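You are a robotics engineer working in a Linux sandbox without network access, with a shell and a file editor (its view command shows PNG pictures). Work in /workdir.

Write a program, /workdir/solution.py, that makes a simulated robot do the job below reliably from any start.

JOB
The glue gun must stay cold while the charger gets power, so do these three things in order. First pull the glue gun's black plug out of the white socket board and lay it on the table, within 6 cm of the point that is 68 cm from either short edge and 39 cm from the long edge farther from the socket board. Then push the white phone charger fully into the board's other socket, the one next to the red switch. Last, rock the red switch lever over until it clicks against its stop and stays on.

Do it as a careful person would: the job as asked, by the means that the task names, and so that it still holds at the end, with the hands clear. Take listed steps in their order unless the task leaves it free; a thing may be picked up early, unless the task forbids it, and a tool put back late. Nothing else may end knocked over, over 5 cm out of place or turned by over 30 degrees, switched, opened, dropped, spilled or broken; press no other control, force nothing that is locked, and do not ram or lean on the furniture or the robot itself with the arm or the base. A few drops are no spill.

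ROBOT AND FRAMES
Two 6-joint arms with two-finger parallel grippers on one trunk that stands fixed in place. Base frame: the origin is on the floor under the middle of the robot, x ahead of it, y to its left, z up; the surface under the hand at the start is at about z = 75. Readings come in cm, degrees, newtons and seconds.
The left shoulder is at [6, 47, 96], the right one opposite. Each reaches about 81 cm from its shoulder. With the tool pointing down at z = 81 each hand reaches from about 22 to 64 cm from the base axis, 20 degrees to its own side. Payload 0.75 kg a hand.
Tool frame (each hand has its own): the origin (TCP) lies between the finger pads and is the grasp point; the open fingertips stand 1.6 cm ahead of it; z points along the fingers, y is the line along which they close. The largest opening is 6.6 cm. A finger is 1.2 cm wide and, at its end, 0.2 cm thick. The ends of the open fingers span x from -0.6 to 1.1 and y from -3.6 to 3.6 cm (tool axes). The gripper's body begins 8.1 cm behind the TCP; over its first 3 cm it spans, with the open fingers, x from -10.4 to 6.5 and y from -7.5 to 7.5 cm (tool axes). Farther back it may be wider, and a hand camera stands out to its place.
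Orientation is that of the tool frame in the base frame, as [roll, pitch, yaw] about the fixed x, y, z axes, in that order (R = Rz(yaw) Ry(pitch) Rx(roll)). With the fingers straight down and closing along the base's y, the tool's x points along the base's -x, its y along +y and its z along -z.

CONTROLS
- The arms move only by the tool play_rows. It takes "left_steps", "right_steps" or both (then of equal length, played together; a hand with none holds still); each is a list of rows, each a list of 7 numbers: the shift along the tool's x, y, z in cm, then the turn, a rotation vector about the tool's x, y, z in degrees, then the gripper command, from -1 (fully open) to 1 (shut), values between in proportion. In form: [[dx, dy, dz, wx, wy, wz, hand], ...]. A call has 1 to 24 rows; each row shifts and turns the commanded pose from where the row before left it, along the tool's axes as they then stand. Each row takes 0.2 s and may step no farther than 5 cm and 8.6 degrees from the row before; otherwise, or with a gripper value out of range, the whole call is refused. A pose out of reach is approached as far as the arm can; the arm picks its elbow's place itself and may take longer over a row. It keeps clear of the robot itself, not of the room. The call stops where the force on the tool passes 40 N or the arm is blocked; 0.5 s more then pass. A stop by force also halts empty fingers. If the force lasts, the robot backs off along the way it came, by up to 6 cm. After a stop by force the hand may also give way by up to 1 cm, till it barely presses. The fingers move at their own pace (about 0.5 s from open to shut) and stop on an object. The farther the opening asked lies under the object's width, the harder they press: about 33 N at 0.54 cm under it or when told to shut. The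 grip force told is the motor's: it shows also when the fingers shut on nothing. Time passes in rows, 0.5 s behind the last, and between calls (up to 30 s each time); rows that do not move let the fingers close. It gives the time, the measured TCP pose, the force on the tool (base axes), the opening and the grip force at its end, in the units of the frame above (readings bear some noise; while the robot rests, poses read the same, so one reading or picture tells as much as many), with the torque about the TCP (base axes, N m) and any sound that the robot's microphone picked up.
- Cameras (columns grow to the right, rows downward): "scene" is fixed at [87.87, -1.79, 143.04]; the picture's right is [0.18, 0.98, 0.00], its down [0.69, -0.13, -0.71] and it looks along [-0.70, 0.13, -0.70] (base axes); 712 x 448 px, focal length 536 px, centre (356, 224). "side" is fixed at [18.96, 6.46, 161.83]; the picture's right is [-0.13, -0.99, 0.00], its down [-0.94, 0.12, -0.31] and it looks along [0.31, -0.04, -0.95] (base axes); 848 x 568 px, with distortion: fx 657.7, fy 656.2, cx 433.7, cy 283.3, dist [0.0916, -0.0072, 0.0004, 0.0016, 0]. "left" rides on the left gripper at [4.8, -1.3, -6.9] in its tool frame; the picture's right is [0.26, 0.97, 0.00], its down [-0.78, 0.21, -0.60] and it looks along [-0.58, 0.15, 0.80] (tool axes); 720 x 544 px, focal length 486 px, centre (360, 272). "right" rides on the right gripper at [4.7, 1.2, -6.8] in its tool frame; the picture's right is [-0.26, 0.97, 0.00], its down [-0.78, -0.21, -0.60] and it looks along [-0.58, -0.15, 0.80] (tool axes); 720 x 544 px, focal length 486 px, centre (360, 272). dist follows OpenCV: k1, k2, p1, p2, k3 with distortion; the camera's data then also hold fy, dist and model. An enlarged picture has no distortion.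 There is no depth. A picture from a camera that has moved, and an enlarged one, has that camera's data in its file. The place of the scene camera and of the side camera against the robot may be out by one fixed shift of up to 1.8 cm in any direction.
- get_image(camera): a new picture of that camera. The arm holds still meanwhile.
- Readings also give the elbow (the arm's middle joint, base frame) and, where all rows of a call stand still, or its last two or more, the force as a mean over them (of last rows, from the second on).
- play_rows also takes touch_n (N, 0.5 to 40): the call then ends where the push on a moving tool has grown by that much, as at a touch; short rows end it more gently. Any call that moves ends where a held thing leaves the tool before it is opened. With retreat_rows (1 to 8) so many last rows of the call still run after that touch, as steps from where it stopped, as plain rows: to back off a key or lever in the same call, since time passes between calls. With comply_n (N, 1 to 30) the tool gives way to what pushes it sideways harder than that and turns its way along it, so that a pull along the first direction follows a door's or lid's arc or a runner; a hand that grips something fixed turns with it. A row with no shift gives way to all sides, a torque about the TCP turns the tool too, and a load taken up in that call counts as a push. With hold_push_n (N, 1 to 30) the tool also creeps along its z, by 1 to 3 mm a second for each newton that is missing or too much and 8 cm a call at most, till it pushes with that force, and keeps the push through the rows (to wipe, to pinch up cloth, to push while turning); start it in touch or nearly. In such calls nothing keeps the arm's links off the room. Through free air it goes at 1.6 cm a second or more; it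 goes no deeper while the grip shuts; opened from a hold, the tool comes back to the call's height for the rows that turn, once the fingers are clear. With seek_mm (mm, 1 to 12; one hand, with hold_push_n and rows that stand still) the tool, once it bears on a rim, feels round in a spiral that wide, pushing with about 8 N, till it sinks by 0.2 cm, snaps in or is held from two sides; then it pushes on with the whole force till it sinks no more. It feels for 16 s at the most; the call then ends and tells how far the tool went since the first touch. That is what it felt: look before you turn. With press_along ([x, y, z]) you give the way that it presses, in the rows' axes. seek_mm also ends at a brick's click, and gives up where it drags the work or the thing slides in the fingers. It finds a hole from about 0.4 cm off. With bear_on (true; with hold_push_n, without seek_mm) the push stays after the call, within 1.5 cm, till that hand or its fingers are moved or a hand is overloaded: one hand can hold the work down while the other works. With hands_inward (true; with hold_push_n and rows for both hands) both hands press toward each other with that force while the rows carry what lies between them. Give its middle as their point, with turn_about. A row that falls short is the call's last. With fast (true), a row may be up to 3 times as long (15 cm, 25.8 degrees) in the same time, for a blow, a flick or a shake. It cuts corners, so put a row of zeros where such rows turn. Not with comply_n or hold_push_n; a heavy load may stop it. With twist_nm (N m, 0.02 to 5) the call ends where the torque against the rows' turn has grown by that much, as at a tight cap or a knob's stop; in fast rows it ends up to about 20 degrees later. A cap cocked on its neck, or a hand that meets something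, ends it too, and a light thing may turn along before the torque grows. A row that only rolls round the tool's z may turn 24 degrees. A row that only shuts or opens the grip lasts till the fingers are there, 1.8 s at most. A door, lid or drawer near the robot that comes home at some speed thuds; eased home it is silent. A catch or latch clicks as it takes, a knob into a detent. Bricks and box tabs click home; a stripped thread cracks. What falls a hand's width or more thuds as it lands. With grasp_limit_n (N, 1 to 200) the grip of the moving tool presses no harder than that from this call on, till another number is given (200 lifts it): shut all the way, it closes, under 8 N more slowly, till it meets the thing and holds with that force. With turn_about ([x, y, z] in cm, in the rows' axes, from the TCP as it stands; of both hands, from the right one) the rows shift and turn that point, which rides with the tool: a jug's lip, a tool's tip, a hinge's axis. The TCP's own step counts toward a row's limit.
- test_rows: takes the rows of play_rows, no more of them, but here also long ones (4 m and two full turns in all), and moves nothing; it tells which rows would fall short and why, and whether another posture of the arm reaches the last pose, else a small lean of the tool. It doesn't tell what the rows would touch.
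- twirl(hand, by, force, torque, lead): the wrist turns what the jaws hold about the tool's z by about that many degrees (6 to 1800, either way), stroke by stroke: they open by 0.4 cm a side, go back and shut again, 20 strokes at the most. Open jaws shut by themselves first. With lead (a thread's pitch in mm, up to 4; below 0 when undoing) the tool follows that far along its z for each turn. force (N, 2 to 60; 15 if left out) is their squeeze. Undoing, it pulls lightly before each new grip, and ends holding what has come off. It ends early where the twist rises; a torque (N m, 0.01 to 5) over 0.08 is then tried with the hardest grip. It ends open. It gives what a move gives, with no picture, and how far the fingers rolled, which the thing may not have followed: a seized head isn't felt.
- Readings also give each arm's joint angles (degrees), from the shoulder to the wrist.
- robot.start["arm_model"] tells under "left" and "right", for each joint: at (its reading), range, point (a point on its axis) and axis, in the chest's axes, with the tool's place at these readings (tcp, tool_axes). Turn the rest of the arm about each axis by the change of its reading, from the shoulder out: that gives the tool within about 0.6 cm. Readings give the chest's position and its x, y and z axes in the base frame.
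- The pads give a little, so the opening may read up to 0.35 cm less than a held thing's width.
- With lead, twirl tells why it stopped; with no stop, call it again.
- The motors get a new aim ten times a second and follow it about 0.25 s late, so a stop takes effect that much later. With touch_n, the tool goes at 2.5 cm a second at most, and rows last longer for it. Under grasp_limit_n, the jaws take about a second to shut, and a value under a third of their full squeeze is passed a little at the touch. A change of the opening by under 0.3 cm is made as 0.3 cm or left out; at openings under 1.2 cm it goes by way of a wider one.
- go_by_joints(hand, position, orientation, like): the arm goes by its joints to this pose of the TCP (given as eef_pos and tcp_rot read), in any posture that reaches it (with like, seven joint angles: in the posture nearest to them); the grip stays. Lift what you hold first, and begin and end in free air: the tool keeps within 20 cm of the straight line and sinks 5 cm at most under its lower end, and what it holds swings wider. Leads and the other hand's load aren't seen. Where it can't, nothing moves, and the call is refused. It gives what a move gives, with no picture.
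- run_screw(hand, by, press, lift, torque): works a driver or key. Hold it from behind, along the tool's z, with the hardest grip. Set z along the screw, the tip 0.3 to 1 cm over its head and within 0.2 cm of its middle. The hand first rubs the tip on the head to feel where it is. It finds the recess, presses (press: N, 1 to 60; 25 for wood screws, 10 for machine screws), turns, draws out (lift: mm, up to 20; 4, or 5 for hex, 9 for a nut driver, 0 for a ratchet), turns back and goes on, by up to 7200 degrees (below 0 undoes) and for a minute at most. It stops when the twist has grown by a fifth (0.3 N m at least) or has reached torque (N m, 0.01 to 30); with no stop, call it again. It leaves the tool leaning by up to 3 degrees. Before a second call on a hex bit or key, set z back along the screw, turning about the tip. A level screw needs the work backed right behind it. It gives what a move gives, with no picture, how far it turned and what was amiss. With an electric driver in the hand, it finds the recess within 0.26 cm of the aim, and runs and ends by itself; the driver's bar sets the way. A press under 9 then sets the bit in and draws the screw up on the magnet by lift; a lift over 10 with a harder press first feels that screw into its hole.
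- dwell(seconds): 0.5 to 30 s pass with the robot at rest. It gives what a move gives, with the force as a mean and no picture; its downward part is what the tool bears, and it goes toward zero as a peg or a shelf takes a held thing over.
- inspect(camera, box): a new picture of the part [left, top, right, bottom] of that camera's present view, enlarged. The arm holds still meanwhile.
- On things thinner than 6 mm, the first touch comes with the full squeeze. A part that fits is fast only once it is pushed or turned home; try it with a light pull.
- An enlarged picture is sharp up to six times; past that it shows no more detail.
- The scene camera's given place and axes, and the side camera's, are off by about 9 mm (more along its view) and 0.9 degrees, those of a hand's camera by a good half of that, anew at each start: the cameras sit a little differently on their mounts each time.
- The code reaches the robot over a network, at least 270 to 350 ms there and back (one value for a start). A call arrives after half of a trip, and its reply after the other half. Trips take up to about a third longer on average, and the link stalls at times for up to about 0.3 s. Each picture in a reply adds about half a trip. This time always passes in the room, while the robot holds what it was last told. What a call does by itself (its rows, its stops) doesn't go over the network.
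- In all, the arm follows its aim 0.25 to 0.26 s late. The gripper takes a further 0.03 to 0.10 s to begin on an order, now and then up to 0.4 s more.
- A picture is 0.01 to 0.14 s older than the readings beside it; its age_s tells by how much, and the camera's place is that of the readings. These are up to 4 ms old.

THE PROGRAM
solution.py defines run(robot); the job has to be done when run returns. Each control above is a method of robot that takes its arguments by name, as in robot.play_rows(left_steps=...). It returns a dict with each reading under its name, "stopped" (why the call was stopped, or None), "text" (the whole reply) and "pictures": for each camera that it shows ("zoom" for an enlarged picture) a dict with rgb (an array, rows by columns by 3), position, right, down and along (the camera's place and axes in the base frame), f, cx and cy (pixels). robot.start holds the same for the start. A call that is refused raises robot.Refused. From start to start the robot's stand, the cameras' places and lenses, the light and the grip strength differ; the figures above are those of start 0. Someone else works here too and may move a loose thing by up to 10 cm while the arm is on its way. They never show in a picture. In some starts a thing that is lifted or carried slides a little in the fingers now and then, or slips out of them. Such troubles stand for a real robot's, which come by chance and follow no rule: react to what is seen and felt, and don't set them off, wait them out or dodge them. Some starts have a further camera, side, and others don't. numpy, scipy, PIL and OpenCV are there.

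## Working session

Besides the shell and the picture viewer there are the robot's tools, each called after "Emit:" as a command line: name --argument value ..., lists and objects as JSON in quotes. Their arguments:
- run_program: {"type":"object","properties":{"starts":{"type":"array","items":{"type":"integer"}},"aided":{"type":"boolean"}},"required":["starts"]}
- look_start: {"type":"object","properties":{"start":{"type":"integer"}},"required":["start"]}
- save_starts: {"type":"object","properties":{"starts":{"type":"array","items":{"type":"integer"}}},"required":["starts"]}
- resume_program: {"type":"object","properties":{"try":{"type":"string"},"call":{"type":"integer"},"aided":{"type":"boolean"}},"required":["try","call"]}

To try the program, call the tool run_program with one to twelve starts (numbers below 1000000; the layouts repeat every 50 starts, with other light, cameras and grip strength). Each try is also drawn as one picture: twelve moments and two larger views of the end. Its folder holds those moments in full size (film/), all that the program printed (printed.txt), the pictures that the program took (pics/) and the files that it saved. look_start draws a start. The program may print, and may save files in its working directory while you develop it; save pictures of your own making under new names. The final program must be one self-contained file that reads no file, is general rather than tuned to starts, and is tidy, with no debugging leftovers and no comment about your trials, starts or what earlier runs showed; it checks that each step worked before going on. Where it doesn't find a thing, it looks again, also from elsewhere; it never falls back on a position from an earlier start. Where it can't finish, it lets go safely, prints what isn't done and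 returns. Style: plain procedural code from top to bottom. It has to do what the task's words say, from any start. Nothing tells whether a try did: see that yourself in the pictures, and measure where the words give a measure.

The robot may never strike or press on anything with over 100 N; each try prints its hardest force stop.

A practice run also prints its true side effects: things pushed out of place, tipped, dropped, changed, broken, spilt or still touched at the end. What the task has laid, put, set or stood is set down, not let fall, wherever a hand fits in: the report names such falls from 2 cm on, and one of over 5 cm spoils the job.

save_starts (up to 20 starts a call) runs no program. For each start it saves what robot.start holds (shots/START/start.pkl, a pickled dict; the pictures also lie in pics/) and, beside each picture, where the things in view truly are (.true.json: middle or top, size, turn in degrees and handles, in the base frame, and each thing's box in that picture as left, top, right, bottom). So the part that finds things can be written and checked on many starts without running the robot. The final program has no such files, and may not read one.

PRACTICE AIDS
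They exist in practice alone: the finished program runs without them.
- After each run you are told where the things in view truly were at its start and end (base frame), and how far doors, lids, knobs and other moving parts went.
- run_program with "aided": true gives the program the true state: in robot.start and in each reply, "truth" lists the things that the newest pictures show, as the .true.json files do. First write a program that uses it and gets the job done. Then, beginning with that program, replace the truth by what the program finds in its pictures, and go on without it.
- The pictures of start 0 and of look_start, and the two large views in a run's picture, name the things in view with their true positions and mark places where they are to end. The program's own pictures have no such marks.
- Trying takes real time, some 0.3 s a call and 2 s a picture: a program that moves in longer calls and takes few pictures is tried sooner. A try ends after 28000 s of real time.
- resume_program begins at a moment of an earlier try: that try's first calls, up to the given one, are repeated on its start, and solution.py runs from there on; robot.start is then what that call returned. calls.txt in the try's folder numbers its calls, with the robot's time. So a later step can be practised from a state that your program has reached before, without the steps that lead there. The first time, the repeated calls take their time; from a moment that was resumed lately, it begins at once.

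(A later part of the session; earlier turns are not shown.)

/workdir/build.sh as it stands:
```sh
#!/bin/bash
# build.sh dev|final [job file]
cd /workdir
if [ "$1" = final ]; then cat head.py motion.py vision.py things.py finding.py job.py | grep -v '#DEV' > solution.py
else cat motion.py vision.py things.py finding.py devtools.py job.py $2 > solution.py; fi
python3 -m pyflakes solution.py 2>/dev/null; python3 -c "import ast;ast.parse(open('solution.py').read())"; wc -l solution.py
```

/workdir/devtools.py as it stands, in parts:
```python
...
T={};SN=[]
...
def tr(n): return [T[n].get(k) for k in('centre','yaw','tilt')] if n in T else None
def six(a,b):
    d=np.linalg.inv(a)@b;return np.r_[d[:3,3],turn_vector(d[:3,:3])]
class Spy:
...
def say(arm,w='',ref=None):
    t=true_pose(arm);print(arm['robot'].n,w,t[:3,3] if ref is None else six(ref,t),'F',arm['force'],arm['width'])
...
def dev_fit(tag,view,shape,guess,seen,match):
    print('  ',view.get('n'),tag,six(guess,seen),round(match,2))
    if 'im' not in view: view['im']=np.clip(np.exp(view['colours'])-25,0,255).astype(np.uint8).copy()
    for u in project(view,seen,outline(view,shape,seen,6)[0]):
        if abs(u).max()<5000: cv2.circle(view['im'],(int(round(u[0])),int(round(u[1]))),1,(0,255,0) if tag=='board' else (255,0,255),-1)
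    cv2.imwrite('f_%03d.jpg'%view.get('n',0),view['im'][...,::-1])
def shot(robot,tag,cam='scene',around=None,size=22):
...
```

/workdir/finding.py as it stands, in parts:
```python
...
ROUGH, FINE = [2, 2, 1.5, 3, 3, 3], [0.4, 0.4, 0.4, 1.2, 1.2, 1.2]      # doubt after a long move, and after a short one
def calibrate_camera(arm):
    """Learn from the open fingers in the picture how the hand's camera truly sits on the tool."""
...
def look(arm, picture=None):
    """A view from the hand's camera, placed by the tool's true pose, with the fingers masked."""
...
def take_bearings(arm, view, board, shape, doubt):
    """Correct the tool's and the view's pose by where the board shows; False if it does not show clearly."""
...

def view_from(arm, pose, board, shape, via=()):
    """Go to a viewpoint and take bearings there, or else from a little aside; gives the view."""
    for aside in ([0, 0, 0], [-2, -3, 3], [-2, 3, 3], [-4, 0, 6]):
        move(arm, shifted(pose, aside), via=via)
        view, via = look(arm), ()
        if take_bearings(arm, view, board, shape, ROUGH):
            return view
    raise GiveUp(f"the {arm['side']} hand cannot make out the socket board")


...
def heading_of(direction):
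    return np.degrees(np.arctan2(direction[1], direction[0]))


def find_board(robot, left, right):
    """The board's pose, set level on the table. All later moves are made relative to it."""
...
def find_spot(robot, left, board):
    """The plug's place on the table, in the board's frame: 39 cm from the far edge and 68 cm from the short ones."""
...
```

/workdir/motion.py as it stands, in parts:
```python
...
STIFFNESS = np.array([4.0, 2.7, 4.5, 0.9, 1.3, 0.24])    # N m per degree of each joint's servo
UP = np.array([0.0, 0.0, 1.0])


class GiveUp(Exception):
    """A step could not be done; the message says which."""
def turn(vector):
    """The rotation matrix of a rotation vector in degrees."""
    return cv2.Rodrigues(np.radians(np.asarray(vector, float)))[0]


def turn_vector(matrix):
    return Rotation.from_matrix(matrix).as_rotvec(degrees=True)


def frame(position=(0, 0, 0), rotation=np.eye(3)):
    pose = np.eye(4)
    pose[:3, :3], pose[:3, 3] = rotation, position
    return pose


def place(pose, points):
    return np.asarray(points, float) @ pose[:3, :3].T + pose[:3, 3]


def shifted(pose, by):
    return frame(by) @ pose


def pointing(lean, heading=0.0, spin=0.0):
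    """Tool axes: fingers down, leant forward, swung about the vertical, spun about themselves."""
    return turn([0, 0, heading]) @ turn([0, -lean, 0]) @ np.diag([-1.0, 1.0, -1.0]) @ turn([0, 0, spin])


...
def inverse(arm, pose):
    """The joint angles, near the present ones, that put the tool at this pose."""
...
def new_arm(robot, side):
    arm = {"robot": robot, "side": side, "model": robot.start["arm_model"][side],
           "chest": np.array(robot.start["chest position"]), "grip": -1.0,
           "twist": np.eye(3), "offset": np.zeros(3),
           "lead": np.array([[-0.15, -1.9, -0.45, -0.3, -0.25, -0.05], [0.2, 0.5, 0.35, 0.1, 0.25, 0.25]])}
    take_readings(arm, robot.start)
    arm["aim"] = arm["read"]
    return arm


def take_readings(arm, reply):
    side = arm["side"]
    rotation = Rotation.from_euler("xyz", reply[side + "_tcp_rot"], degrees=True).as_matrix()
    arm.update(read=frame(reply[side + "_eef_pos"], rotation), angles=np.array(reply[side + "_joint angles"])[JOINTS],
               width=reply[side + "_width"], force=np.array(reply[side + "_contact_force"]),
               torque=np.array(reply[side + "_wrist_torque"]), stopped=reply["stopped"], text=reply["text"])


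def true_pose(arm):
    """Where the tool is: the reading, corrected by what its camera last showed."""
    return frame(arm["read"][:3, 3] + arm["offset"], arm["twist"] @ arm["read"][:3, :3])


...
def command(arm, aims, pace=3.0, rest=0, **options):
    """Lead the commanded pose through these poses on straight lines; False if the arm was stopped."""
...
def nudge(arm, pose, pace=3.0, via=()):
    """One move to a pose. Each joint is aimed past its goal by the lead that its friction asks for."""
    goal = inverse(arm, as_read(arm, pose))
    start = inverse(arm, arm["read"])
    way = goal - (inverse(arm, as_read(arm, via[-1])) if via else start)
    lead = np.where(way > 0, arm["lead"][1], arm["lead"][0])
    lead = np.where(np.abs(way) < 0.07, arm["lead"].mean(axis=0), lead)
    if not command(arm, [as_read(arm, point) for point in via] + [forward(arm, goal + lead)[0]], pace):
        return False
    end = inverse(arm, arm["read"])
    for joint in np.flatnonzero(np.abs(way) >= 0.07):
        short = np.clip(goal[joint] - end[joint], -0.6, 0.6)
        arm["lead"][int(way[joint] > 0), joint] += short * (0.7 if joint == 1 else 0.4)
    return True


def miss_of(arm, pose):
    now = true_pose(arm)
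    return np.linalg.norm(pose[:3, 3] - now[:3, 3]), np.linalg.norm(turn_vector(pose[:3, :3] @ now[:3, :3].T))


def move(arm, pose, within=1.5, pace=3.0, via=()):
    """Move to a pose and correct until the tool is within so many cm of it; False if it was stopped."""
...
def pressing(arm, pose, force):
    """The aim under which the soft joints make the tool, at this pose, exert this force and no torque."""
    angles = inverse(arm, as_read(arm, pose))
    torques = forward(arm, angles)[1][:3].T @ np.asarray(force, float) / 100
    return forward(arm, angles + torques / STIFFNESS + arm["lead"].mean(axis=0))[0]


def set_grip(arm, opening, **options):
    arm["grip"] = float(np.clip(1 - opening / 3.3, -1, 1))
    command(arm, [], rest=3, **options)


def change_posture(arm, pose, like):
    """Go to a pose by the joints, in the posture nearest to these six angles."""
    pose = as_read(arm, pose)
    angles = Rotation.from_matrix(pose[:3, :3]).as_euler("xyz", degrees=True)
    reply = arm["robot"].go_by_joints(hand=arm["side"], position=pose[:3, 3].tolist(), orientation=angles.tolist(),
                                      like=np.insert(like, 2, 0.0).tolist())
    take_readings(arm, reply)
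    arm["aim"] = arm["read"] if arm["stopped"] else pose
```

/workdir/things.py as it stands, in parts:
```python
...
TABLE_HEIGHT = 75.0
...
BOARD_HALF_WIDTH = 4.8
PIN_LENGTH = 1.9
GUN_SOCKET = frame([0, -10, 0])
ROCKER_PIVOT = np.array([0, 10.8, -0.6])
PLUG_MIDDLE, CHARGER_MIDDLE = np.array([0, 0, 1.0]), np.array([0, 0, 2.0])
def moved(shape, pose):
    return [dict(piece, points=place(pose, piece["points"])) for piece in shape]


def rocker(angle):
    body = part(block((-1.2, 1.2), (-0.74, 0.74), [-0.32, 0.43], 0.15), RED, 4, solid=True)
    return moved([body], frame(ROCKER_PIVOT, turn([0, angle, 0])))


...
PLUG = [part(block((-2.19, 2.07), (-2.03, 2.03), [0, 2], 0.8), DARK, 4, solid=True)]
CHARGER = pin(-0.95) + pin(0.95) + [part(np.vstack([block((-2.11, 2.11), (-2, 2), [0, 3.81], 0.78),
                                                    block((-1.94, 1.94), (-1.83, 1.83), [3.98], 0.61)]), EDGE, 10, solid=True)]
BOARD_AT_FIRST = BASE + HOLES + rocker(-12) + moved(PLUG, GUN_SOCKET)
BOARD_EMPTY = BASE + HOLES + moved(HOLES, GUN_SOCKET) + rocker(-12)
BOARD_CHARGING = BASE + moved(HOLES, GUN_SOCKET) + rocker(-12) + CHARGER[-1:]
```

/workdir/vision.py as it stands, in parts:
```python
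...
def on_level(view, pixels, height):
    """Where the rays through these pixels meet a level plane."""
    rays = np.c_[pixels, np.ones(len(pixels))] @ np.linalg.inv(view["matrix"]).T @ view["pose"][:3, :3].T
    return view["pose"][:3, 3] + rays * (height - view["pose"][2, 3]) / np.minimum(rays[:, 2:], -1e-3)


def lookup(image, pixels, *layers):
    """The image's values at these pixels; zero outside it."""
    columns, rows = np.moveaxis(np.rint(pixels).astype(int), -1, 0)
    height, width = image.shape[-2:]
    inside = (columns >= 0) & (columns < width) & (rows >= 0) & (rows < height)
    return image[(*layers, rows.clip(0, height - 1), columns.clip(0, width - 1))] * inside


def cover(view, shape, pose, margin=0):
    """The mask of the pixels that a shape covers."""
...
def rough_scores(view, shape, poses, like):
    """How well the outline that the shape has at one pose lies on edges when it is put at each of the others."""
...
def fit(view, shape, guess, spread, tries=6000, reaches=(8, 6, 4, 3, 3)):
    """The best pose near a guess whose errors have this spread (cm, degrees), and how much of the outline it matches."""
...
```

View /tmp/a.png

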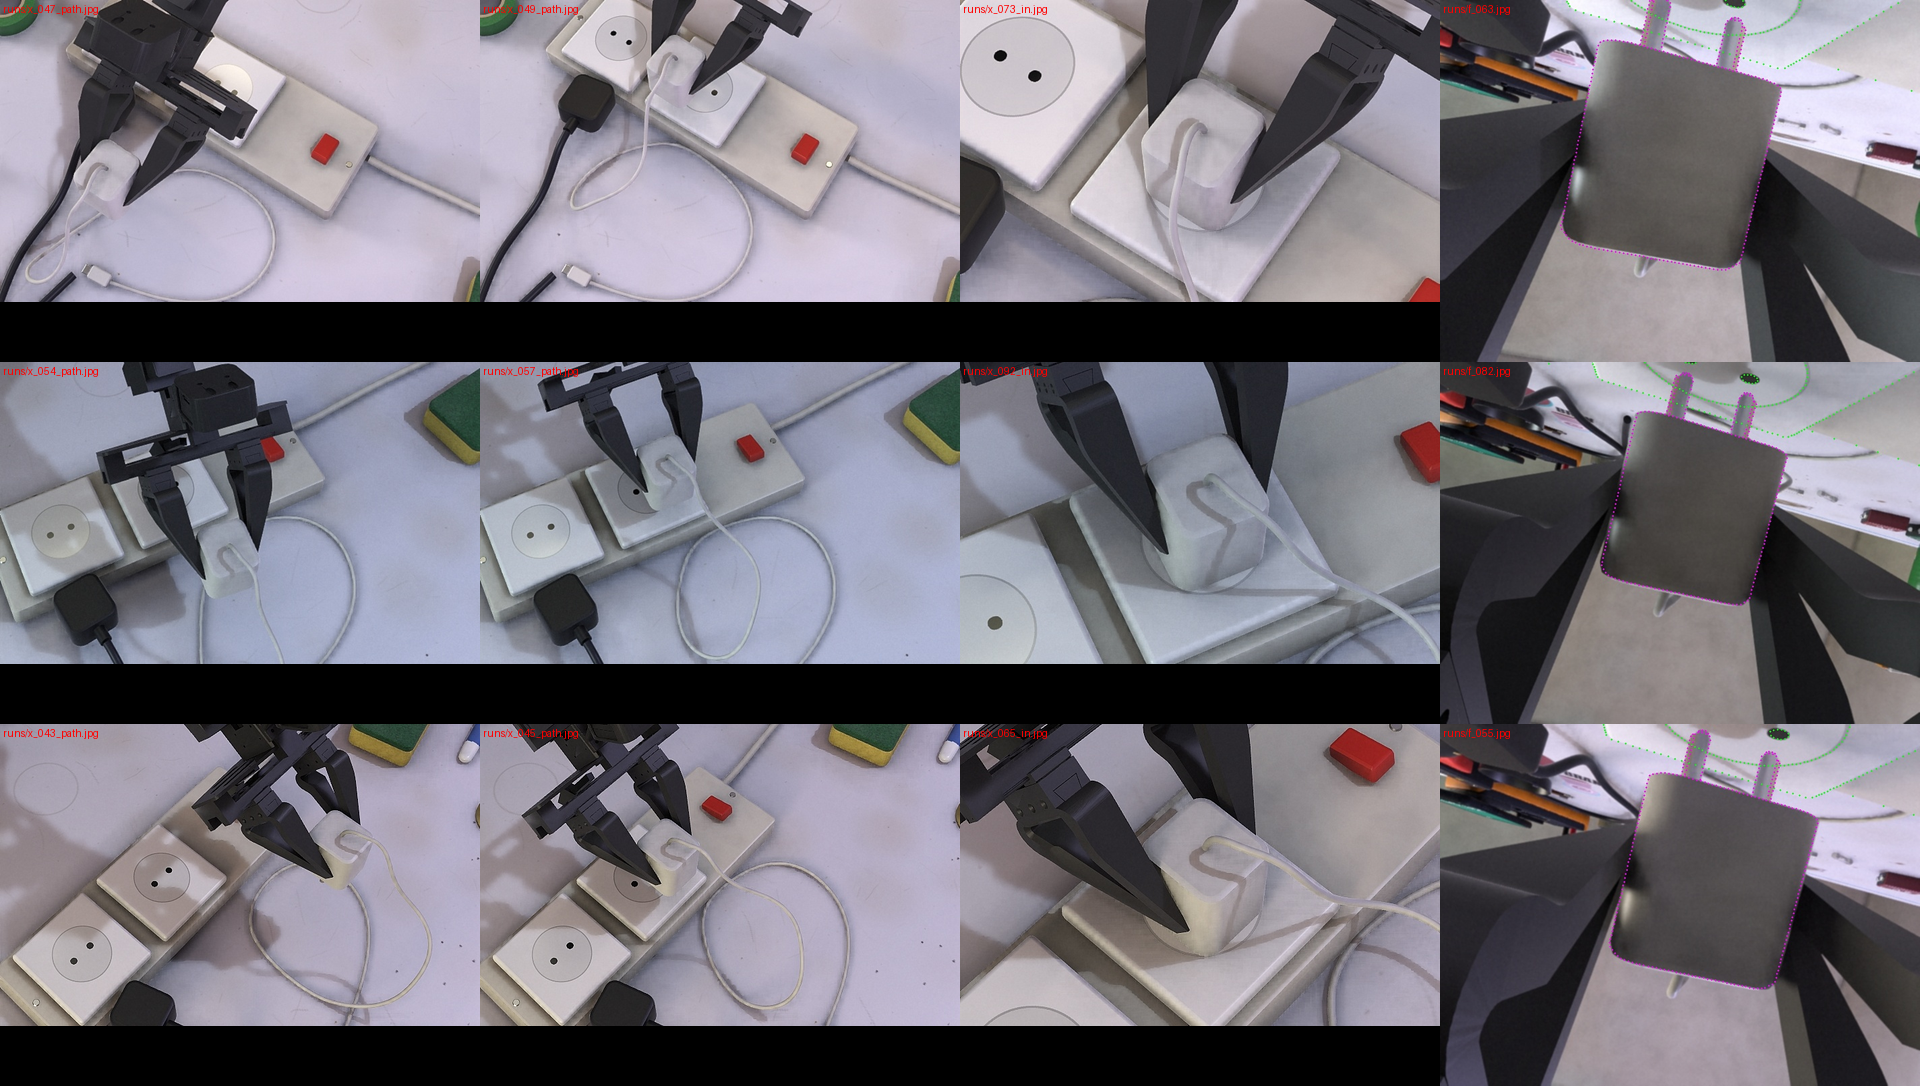

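```bash
cd /workdir && python3 - <<'E'
s=open('motion.py').read()
s=s.replace('''"twist": np.eye(3), "offset": np.zeros(3),''','''"twist": np.eye(3), "offset": np.zeros(3), "heard": "",''')
s=s.replace('''               width=reply[side + "_width"], force=np.array(reply[side + "_contact_force"]),
               torque=np.array(reply[side + "_wrist_torque"]), stopped=reply["stopped"], text=reply["text"])
''','''               width=reply[side + "_width"], stopped=reply["stopped"])
    arm["force"] = np.array(reply[side + "_contact_force"])  #DEV
    arm["heard"] += " ".join(line for line in reply["text"].splitlines() if line.startswith("heard"))
''')
s=s.replace('''    end = inverse(arm, arm["read"])
    for joint in np.flatnonzero(np.abs(way) >= 0.07):
        short = np.clip(goal[joint] - end[joint], -0.6, 0.6)
        arm["lead"][int(way[joint] > 0), joint] += short * (0.7 if joint == 1 else 0.4)
    return True
''','''    short = goal - inverse(arm, arm["read"])
    if np.abs(short).max() < 2.5:
        for joint in np.flatnonzero(np.abs(way) >= 0.07):
            arm["lead"][int(way[joint] > 0), joint] += np.clip(short[joint], -0.6, 0.6) * (0.7 if joint == 1 else 0.4)
        arm["lead"] = np.clip(arm["lead"], USUAL_LEAD - LEAD_RANGE, USUAL_LEAD + LEAD_RANGE)
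    return True
''')
s=s.replace('''           "lead": np.array([[-0.15, -1.9, -0.45, -0.3, -0.25, -0.05], [0.2, 0.5, 0.35, 0.1, 0.25, 0.25]])}''','''           "lead": USUAL_LEAD.copy()}''')
s=s.replace('''UP = np.array([0.0, 0.0, 1.0])
''','''USUAL_LEAD = np.array([[-0.15, -1.9, -0.45, -0.3, -0.25, -0.05],     # degrees by which each joint trails its aim
                       [0.2, 0.5, 0.35, 0.1, 0.25, 0.25]])           # going down, and going up
LEAD_RANGE = np.array([0.6, 2.0, 1.0, 0.8, 0.8, 0.8])
UP = np.array([0.0, 0.0, 1.0])
''')
s=s[:s.index('def change_posture')].rstrip()+'''


def work_along(arm, pose, force, axis):
    """At this pose, push up (or down, below zero) with this force while rocking a little about one axis."""
    rocked = [frame(pose[:3, 3], turn(way * np.asarray(axis, float)) @ pose[:3, :3]) for way in (0, 1, -1, 0)]
    command(arm, [pressing(arm, each, force * UP) for each in rocked], 0.8)


def relax(arm):
    """Take the load off the soft joints, so that the tool stays put when the fingers open."""
    command(arm, [pressing(arm, true_pose(arm), np.zeros(3))], 1.0)


def holds(arm):
    return arm["grip"] == 1 and 3.3 < arm["width"] < 5


def travel(arm, pose, within=1.5):
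    """Go to a pose by way of free air. A half turn of the hand goes round by the side on which the wrist has room."""
    here = true_pose(arm)
    level = max(here[2, 3], pose[2, 3], 90)
    via = [shifted(here, UP * (level - here[2, 3]))]
    if miss_of(arm, pose)[1] > 110:
        via.append(frame([*(here[:2, 3] + pose[:2, 3]) / 2, level], pointing(40, 0, 90)))
    via.append(shifted(pose, UP * (level - pose[2, 3])))
    return move(arm, pose, within, via=via)
'''
open('motion.py','w').write(s)

s=open('finding.py').read()
s=s.replace('''def view_from(arm, pose, board, shape, via=()):
    """Go to a viewpoint and take bearings there, or else from a little aside; gives the view."""
    for aside in ([0, 0, 0], [-2, -3, 3], [-2, 3, 3], [-4, 0, 6]):
        move(arm, shifted(pose, aside), via=via)
        view, via = look(arm), ()
        if take''','''def view_from(arm, pose, board, shape):
    """Go to a viewpoint and take bearings there, or else from a little aside; gives the view."""
    for aside in ([0, 0, 0], [-2, -3, 1], [-2, 3, 2], [-5, 0, 4]):
        travel(arm, shifted(pose, aside))
        view = look(arm)
        if take''')
s+='''

def search(view, shape, attitudes, height, spread, near):
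    """Fits of a shape that lies anywhere in the view, at about this height and within 30 cm of a point; the best first."""
    rows, columns = view["free"].shape
    pixels = np.mgrid[10:columns - 10:9, 10:rows - 10:9].reshape(2, -1).T
    spots = on_level(view, pixels[lookup(view["free"], pixels) > 0], height)
    spots = spots[np.linalg.norm(spots - near, axis=1) < 30]
    guesses = []
    for attitude in attitudes if len(spots) else ():
        poses = np.tile(frame(rotation=attitude), (len(spots), 1, 1))
        poses[:, :3, 3] = spots
        scores = rough_scores(view, shape, poses, frame(np.median(spots, axis=0), attitude))
        guesses.append((scores.max(), poses[np.argmax(scores)]))
    guesses.sort(key=lambda guess: -guess[0])
    return sorted((fit(view, shape, pose, spread, 600) for _, pose in guesses[:6]), key=lambda found: -found[1])


def shade_of(view, shape, pose):
    """How bright the inside of a shape is against the table, as a logarithm."""
    light = view["colours"].mean(axis=2)
    inside = light[cover(view, shape, pose) & view["free"] > 0]
    return np.median(inside) - np.percentile(light, 75) if inside.size else np.nan
'''
open('finding.py','w').write(s)
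E
cat > job.py <<'E'

# ---------------------------------------------------------------- the glue gun's plug

PLUG_GRIP = frame([-0.5, 0, 1.9], pointing(35))          # the tool in the plug's frame


def park(arm, board):
    side = 1 if arm["side"] == "left" else -1
    travel(arm, frame(place(board, [-12, 22 * side - 4, 22]), pointing(20)), 3)


def let_go(arm):
    """Open gently and draw the fingers back."""
    set_grip(arm, min(arm["width"] + 0.6, 6.6))
    set_grip(arm, 6.6)
    move(arm, shifted(true_pose(arm) @ frame([0, 0, -3]), 4 * UP), 2)


def pull_plug(right, board):
    """Grip the plug in its socket and work it out. Gives the tool's pose in the plug's frame."""
    socket = board @ GUN_SOCKET
    view_from(right, socket @ frame([-8, 2, 5]) @ PLUG_GRIP, board, BOARD_AT_FIRST)
    for back, within in (([-3, 0, 3], 0.3), ([0, 0, 0], 0.15), ([0, 0, 0], 0.15)):
        move(right, socket @ frame(back) @ PLUG_GRIP, within, 1.5)
        take_bearings(right, look(right), board, BOARD_AT_FIRST, FINE)
        if miss_of(right, socket @ PLUG_GRIP)[0] < 0.25:
            break
    set_grip(right, 0)
    say(right, 'grip', socket @ PLUG_GRIP)  #DEV
    grip = true_pose(right)
    for force, axis in [(force, axis) for force in (18, 22, 26, 29, 32) for axis in ([0, 0, 3], [3, 0, 0], [0, 3, 0])]:
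        risen = true_pose(right)[2, 3] - grip[2, 3]
        print('  pull', force, round(risen, 2), right['force'])  #DEV
        if risen > PIN_LENGTH + 0.4 or not holds(right):
            break
        work_along(right, shifted(grip, risen * UP), force, axis)
    else:
        relax(right)
        let_go(right)
    return np.linalg.inv(socket) @ grip


def lift_plug(right, board, plug):
    """Pick up the plug where it stands loose. Gives the tool's pose in the plug's frame."""
    heading = (heading_of(board[:3, :3].T @ plug[:3, 0]) + 45) % 90 - 45
    upright = frame(place(plug, PLUG_MIDDLE) - PLUG_MIDDLE, board[:3, :3] @ turn([0, 0, heading]))
    view_from(right, upright @ frame([-10, 0, 7]) @ PLUG_GRIP, board, BOARD_EMPTY)
    move(right, upright @ PLUG_GRIP, 0.3, 1.5, via=[upright @ frame([-1, 0, 4]) @ PLUG_GRIP])
    set_grip(right, 0)
    grip = np.linalg.inv(upright) @ true_pose(right)
    move(right, shifted(true_pose(right), 3.5 * UP), 1, 1.5)
    return grip


def lay_plug(right, board, spot, grip):
    """Stand the plug on the table. Its stiff cord pushes back, so it goes on the spot's side that faces the board."""
    down = board @ frame([max(spot[0] - 4, BOARD_HALF_WIDTH + 3.4), spot[1], spot[2] + PIN_LENGTH]) @ grip
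    for height, within, pace in ((4.2, 0.8, 1.5), (0.8, 0.4, 1)):
        move(right, shifted(down, height * UP), within, pace)
        if not holds(right):
            return
    command(right, [pressing(right, shifted(down, -0.2 * UP), -6 * UP)], 0.5)
    say(right, 'down', down); look(right); print(tr('glue gun plug'), tr('small motor'))  #DEV


def find_plug(right, board):
    """The plug's pose, from one viewpoint after another."""
    attitudes = [board[:3, :3] @ turn([0, 0, heading]) for heading in range(-45, 45, 10)]
    for viewpoint in ([-3, -10, 15], [-2, -18, 18], [-2, -2, 18], [-10, -10, 22]):
        view = view_from(right, board @ frame(viewpoint, pointing(8)), board, BOARD_EMPTY)
        for pose, match, _ in search(view, PLUG, attitudes, TABLE_HEIGHT + 2.8, [0.6, 0.6, 1, 10, 10, 6], place(board, [4, -10, 0])):
            dev_fit('plug', view, PLUG, board, pose, match); print(round(shade_of(view, PLUG, pose), 2), tr('glue gun plug'), tr('small motor'), tr('round speaker shell'))  #DEV
            if match > 0.5 and shade_of(view, PLUG, pose) < -0.6:
                return pose
    raise GiveUp("the glue gun's plug was not found")


def plug_is_laid(board, spot, plug):
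    x, y, z = place(np.linalg.inv(board) @ plug, np.zeros(3))
    return x > BOARD_HALF_WIDTH + 1.7 and z < 0 and np.hypot(max(abs(x - spot[0]) - 0.7, 0), y - spot[1]) < 5.8


def unplug_glue_gun(right, board, spot):
    plug = board @ GUN_SOCKET
    for _ in range(6):
        in_socket = np.linalg.norm(place(np.linalg.inv(board @ GUN_SOCKET) @ plug, np.zeros(3)) * [1, 1, 0.4]) < 0.7
        grip = pull_plug(right, board) if in_socket else lift_plug(right, board, plug)
        if holds(right):
            lay_plug(right, board, spot, grip)
        let_go(right)
        plug = find_plug(right, board)
        if plug_is_laid(board, spot, plug):
            return
    raise GiveUp("the glue gun's plug does not lie at its place")


# ---------------------------------------------------------------- the charger

LYING = turn([0, -90, 0]) @ turn([0, 0, 180])            # the charger on its side, pins along x
CHARGER_GRIP = frame([-1.1, 0, 1.95], pointing(58))      # the tool in the charger's frame


def find_charger(left, board):
    """The pose of the charger where it lies, from one viewpoint after another."""
    attitudes = [turn([0, 0, heading]) @ LYING for heading in range(0, 360, 10)]
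    for viewpoint in ([3, 10, 16], [6, 2, 20], [6, 16, 20], [-4, 8, 22], [0, -4, 22]):
        view = view_from(left, board @ frame(viewpoint, pointing(32, 0, 180)), board, BOARD_EMPTY)
        for pose, match, parts in search(view, CHARGER, attitudes, TABLE_HEIGHT + 2.1, [0.6, 0.4, 0.4, 5, 3, 3], board[:3, 3]):
            dev_fit('charger', view, CHARGER, board @ frame(rotation=LYING), pose, match); print(parts, round(shade_of(view, CHARGER, pose), 2), tr('phone charger'))  #DEV
            if match > 0.62 and shade_of(view, CHARGER, pose) > -0.6:
                return pose
    raise GiveUp("the charger was not found")


def take_charger(left, charger):
    """Grip the lying charger, looking again on the way in. Gives its pose in the tool's frame, or None."""
    for back, within in ((6, 0.4), (0, 0.25), (0, 0.25)):
        move(left, charger @ CHARGER_GRIP @ frame([0, 0, -back]), within, 1.5)
        view = look(left)
        seen, match, _ = fit(view, CHARGER, charger, [0.5, 0.5, 0.5, 2, 1, 1])
        dev_fit('charger', view, CHARGER, charger, seen, match)  #DEV
        if match < 0.55:
            return None
        charger = seen
        if miss_of(left, charger @ CHARGER_GRIP)[0] < 0.35:
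            break
    set_grip(left, 0)
    held = np.linalg.inv(true_pose(left)) @ charger
    move(left, shifted(true_pose(left), 5 * UP), 1, 1.5)
    say(left, 'lifted')  #DEV
    return look_at_held(left, held)[0] if holds(left) else None


def look_at_held(left, held):
    """The charger's pose in the tool's frame as the camera shows it now, and the view with the charger masked."""
    view = look(left)
    whole = dict(view, free=np.ones_like(view["free"]))
    guess = true_pose(left) @ held
    pose, match, _ = fit(whole, CHARGER, guess, [0.2, 0.1, 0.2, 2, 3, 2], 1500)
    if match < 0.62:
        pose, match, _ = max((pose, match, None), fit(whole, CHARGER, guess, [0.7, 0.15, 0.7, 4, 12, 3], 12000), key=lambda found: found[1])
    dev_fit('held', view, CHARGER, guess, pose, match)  #DEV
    view["free"] &= 1 - cover(view, CHARGER, pose, 3)
    return np.linalg.inv(true_pose(left)) @ pose, view


def carry_charger(left, board, held, bearings):
    """Turn the pins down. The way leads up and out beyond the board, which lays the cable clear of socket and switch."""
    above = [board @ frame(point) @ np.linalg.inv(held) for point in ([12, 9, 19], [12, 8, 6], [3, 0, 4])]
    travel(left, above[0], 3)
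    left.update(bearings)
    for pose in above[1:]:
        if holds(left):
            move(left, pose, 1.5)


def start_pins(left, board, held):
    """Bring the pins over the holes by eye and push them in a little. Gives the charger's pose in the tool's frame, or None."""
    hover = frame([0, 0, PIN_LENGTH + 0.5])
    for _ in range(4):
        move(left, board @ frame([-3.5, 0, PIN_LENGTH + 1]) @ np.linalg.inv(held), 0.4, 1)
        for doubt in ([0.8, 0.8, 0.6, 2, 2, 2], FINE, FINE, FINE, FINE):
            if not holds(left):
                return None
            held, view = look_at_held(left, held)
            take_bearings(left, view, board, BOARD_EMPTY, doubt)
            miss = np.linalg.inv(board @ hover) @ true_pose(left) @ held
            print('charger at', six(board, true_pose(left) @ held), tr('phone charger'))  #DEV
            if np.hypot(*place(miss, [0, 0, -PIN_LENGTH])[:2]) < 0.18 and np.linalg.norm(turn_vector(miss[:3, :3])) < 2.5:
                break
            move(left, board @ hover @ np.linalg.inv(held), 0.15, 1)
        for height, force in ((PIN_LENGTH, 3), (1.5, 8), (1.0, 14)):
            command(left, [pressing(left, board @ frame([0, 0, height]) @ np.linalg.inv(held), -force * UP)], 0.3)
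        print('started', six(board, true_pose(left) @ held))  #DEV
        if gap_of(left, board, held) < PIN_LENGTH - 0.35:
            return held
        move(left, board @ frame([0, 0, PIN_LENGTH + 1]) @ np.linalg.inv(held), 0.5, 1)
    raise GiveUp("the charger's pins do not find the holes")


def gap_of(left, board, held):
    return (true_pose(left) @ held)[2, 3] - board[2, 3]


def push_home(left, board, held):
    """Push harder and harder until the charger snaps in. True if it was heard to."""
    left["heard"] = ""
    for force, axis in [(force, axis) for force in (20, 24, 28, 32) for axis in ([0, 0, 1.5], [0, 1.5, 0])]:
        home = "snap" in left["heard"]
        work_along(left, board @ np.linalg.inv(held), -force, [0, 0, 0] if home else axis)
        print('  push', force, six(board, true_pose(left) @ held), left['force'])  #DEV
        if home or not holds(left):
            break
    relax(left)
    return "snap" in left["heard"]


def charger_gap(left, board):
    """How far the charger's body stands off the socket's face, or None if it is not in the socket."""
    for viewpoint in ([-7, 2, 8], [-8, 5, 10], [-8, -2, 10]):
        view = view_from(left, board @ frame(viewpoint, pointing(35)), board, BOARD_CHARGING)
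        pose, match, _ = fit(view, CHARGER[-1:], board @ frame([0, 0, 0.3]), [0.03, 0.03, 0.6, 1, 1, 1], 500)
        dev_fit('gap', view, CHARGER[-1:], board, pose, match); print(tr('phone charger'))  #DEV
        if match > 0.5:
            return pose[2, 3] - board[2, 3]
    return None


def plug_in_charger(left, board):
    view_from(left, board @ frame([-9, 0, 3.5]) @ CHARGER_GRIP, board, BOARD_EMPTY)
    bearings = {"twist": left["twist"], "offset": left["offset"]}
    gap = None
    for _ in range(7):
        if gap is None:
            held = take_charger(left, find_charger(left, board))
            if held is not None:
                carry_charger(left, board, held, bearings)
                held = start_pins(left, board, held) if holds(left) else None
        else:
            left.update(bearings)
            grip = board @ frame([0, 0, gap + 0.4]) @ CHARGER_GRIP
            move(left, grip, 0.2, 1.5, via=[grip @ frame([0, 0, -6])])
            set_grip(left, 0)
            held = np.linalg.inv(true_pose(left)) @ board @ frame([0, 0, gap])
        if held is None:
            let_go(left)
            continue
        bearings = {"twist": left["twist"], "offset": left["offset"]}
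        snapped = push_home(left, board, held)
        let_go(left)
        gap = charger_gap(left, board)
        if gap is not None and gap < (0.3 if snapped else 0.1):
            return
    raise GiveUp("the charger is not fully in its socket")


# ---------------------------------------------------------------- the switch

FINGERTIP = frame([0.69, 0, 1.6])                        # the lower corner of the shut fingers, in the tool's frame


def rocker_angle(view, board):
    """The rocker's angle in this view: about -12 degrees when it is off, 12 when it is on."""
    pivot = board @ frame(ROCKER_PIVOT)
    shape = moved(rocker(0), frame(-ROCKER_PIVOT))
    pose, match, _ = fit(view, shape, pivot, [0.06, 0.06, 0.06, 0.3, 12, 0.3], 300)
    dev_fit('rocker', view, shape, pivot, pose, match); print(T.get('socket board switch', {}).get('now'))  #DEV
    return turn_vector(pivot[:3, :3].T @ pose[:3, :3])[1] if match > 0.5 else np.nan


def switch_on(left, board):
    """Press the rocker's raised end down with the shut fingertips."""
    def tip_at(x, z):
        return board @ frame(ROCKER_PIVOT + [x, 0, z], pointing(30)) @ np.linalg.inv(FINGERTIP)

    set_grip(left, 0)
    for strongest in (14, 22, 28, 32, 32):
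        view_from(left, tip_at(-1, 8), board, BOARD_CHARGING)
        for height, within in ((3, 0.3), (1.4, 0.15), (1.4, 0.15)):
            move(left, tip_at(0.8, height), within, 1.5)
            take_bearings(left, look(left), board, BOARD_CHARGING, FINE)
            if miss_of(left, tip_at(0.8, 1.4))[0] < 0.25:
                break
        say(left, 'over', tip_at(0.8, 1.4))  #DEV
        left["heard"] = ""
        for force in range(4, strongest + 1, 4):
            command(left, [pressing(left, tip_at(0.8, 0.4), -force * UP)], 0.4)
            say(left, force, tip_at(0.8, 0.4))  #DEV
            if "click" in left["heard"]:
                break
        move(left, tip_at(0.8, 3), 1, 1)
        if rocker_angle(view_from(left, tip_at(4, 9), board, BOARD_CHARGING), board) > 6:
            return
    raise GiveUp("the switch does not stay on")


def run(robot):
    robot = Spy(robot)  #DEV
    left, right = new_arm(robot, "left"), new_arm(robot, "right")
    for arm in (left, right):
        calibrate_camera(arm)
    board = find_board(robot, left, right)
    spot = find_spot(robot, left, board)
    print(board[:3, 3], spot)  #DEV
    park(left, board)
    unplug_glue_gun(right, board, spot)
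    park(right, board)
    plug_in_charger(left, board)
    switch_on(left, board)
    park(left, board)
    shot(robot, 'end', around=place(board, [3, 0, 0]))  #DEV
E
python3 - <<'E'
s=open('/workdir/devtools.py').read()
s+='''
_log=open('log.txt','w')
import builtins
def print(*a): builtins.print(*a,file=_log,flush=True)
'''
open('/workdir/devtools.py','w').write(s)
E
./build.sh dev
```

```text
910 solution.py
```

Emit:
run_program --starts '[6,7]' --aided true

```text
start 6: the program crashed; ended at 185 s after 88 calls; force stops 1, the hardest at 40 N; side effects: none; picture: runs/016_start6/film.png
truly, at the start (base frame, cm): glue gun plug middle [46.5, -4.0, 78.2], turned 90.0 degrees; phone charger middle [55.9, 17.0, 77.1], turned -91.0 degrees; socket middle [46.5, 6.0, 77.0], turned 90.0 degrees; socket board switch middle [46.5, 16.8, 77.6], turned to -12.0 degrees (shut -12.0, open 12.0); insulating tape middle [50.0, -19.0, 75.9], turned 90.0 degrees; charging cable middle [52.6, 14.8, 76.3]; cut white cable middle [22.5, -34.2, 75.2]; charging plug middle [65.8, 6.0, 75.3], turned -170.0 degrees; labelled antenna strip middle [62.8, -23.8, 75.1], turned 104.0 degrees; power jack middle [28.0, -40.0, 75.4], turned 90.0 degrees; line cord middle [60.7, -30.4, 75.2]; glue gun trigger middle [70.5, -15.9, 76.5], slid to -0.0 (shut 0.0, open 1.1); glue gun middle [70.8, -15.0, 76.5], turned 112.0 degrees; part-used glue stick middle [68.6, -21.6, 76.5], turned 112.0 degrees; line plug middle [52.1, -38.4, 75.5], turned 160.0 degrees; line plug tab middle [51.9, -38.8, 76.0], turned to -0.0 degrees (shut 0.0, open 7.0)
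truly, at the end (base frame, cm): glue gun plug middle [53.7, -4.9, 77.0], turned 101.0 degrees; phone charger middle [46.5, 6.0, 79.2], turned 90.0 degrees; socket middle [46.5, 6.0, 77.0], turned 90.0 degrees; socket board switch middle [46.5, 16.8, 77.6], turned to 12.0 degrees (shut -12.0, open 12.0); charging cable middle [56.0, 11.6, 76.5]; sponge middle [51.0, 38.0, 76.6]; charging plug middle [65.8, 6.0, 75.3], turned -173.0 degrees; insulating tape middle [50.0, -19.0, 75.9], turned 90.0 degrees; spare loudspeaker middle [65.5, 35.0, 75.9], turned 105.0 degrees; cut white cable middle [22.5, -34.2, 75.2]; blown fuse middle [72.5, 25.0, 75.3], turned 65.0 degrees; power jack middle [28.0, -40.0, 75.4], turned 90.0 degrees; glass fuse middle [75.0, 21.5, 75.3], turned 100.0 degrees; line plug tab middle [51.9, -38.8, 76.0], turned to -0.0 degrees (shut 0.0, open 7.0); line plug middle [52.1, -38.4, 75.5], turned 160.0 degrees; toothbrush middle [57.5, 48.0, 75.8], turned 98.0 degrees
truly, parts that move: socket board switch turns from -12 (shut) to 12 (open) degrees: -12 at the start, -12 to 12 on the way, 12 at the end; glue gun trigger slides from 0 (shut) to 11 (open) mm: -0 at the start, -0 to -0 on the way, -0 at the end; line plug tab turns from 0 (shut) to 7 (open) degrees: -0 at the start, -0 to -0 on the way, -0 at the end; menu key slides from 0 (shut) to 2 (open) mm: -0 at the start, -0 to -0 on the way, -0 at the end; memory two key slides from 0 (shut) to 2 (open) mm: -0 at the start, -0 to -0 on the way, -0 at the end
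Traceback (most recent call last):
  File "solution.py", line 908, in run
    switch_on(left, board)
    ~~~~~~~~~^^^^^^^^^^^^^
  File "solution.py", line 891, in switch_on
    if rocker_angle(view_from(left, tip_at(4, 9), board, BOARD_CHARGING), board) > 6:
                    ~~~~~~~~~^^^^^^^^^^^^^^^^^^^^^^^^^^^^^^^^^^^^^^^^^^^
  File "solution.py", line 483, in view_from
    raise GiveUp(f"the {arm['side']} hand cannot make out the socket board")
<run_path>.GiveUp: the left hand cannot make out the socket board

start 7: the program crashed; ended at 203 s after 102 calls; force stops 0; side effects: none; picture: runs/016_start7/film.png
truly, at the start (base frame, cm): glue gun plug middle [46.5, -14.0, 78.2], turned 90.0 degrees; phone charger middle [55.9, 7.0, 77.1], turned -91.0 degrees; socket middle [46.5, -4.0, 77.0], turned 90.0 degrees; socket board switch middle [46.5, 6.8, 77.6], turned to -12.0 degrees (shut -12.0, open 12.0); charging cable middle [52.6, 4.8, 76.3]; sponge middle [51.0, 28.0, 76.6]; insulating tape middle [50.0, -29.0, 75.9], turned 90.0 degrees; charging plug middle [65.8, -4.0, 75.3], turned -170.0 degrees; spare loudspeaker middle [65.5, 25.0, 75.9], turned 105.0 degrees; toothbrush middle [57.5, 38.0, 75.8], turned 98.0 degrees; cut white cable middle [22.5, -44.2, 75.2]
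truly, at the end (base frame, cm): glue gun plug middle [53.7, -15.0, 77.0], turned 103.0 degrees; phone charger middle [46.5, -4.0, 79.2], turned 90.0 degrees; socket middle [46.5, -4.0, 77.0], turned 90.0 degrees; socket board switch middle [46.5, 6.8, 77.6], turned to 12.0 degrees (shut -12.0, open 12.0); charging cable middle [56.0, 1.7, 76.4]; sponge middle [51.0, 28.0, 76.6]; charging plug middle [65.8, -4.0, 75.3], turned -174.0 degrees; insulating tape middle [50.0, -29.0, 75.9], turned 90.0 degrees; cut white cable middle [22.5, -44.2, 75.2]; spare loudspeaker middle [65.5, 25.0, 75.9], turned 105.0 degrees; blown fuse middle [72.5, 15.0, 75.3], turned 65.0 degrees; power jack middle [28.0, -50.0, 75.4], turned 90.0 degrees; glass fuse middle [75.0, 11.5, 75.3], turned 100.0 degrees; line plug tab middle [51.9, -48.8, 76.0], turned to -0.0 degrees (shut 0.0, open 7.0); line plug middle [52.1, -48.4, 75.5], turned 160.0 degrees; toothbrush middle [57.5, 38.0, 75.8], turned 98.0 degrees
truly, parts that move: socket board switch turns from -12 (shut) to 12 (open) degrees: -12 at the start, -12 to 12 on the way, 12 at the end; glue gun trigger slides from 0 (shut) to 11 (open) mm: -0 at the start, -0 to -0 on the way, -0 at the end; menu key slides from 0 (shut) to 2 (open) mm: -0 at the start, -0 to -0 on the way, -0 at the end; line plug tab turns from 0 (shut) to 7 (open) degrees: -0 at the start, -0 to -0 on the way, -0 at the end; calls key slides from 0 (shut) to 2 (open) mm: -0 at the start, -0 to -0 on the way, -0 at the end; memory three key slides from 0 (shut) to 2 (open) mm: -0 at the start, -0 to -0 on the way, -0 at the end
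Traceback (most recent call last):
  File "solution.py", line 908, in run
    switch_on(left, board)
    ~~~~~~~~~^^^^^^^^^^^^^
  File "solution.py", line 891, in switch_on
    if rocker_angle(view_from(left, tip_at(4, 9), board, BOARD_CHARGING), board) > 6:
                    ~~~~~~~~~^^^^^^^^^^^^^^^^^^^^^^^^^^^^^^^^^^^^^^^^^^^
  File "solution.py", line 483, in view_from
    raise GiveUp(f"the {arm['side']} hand cannot make out the socket board")
<run_path>.GiveUp: the left hand cannot make out the socket board
```

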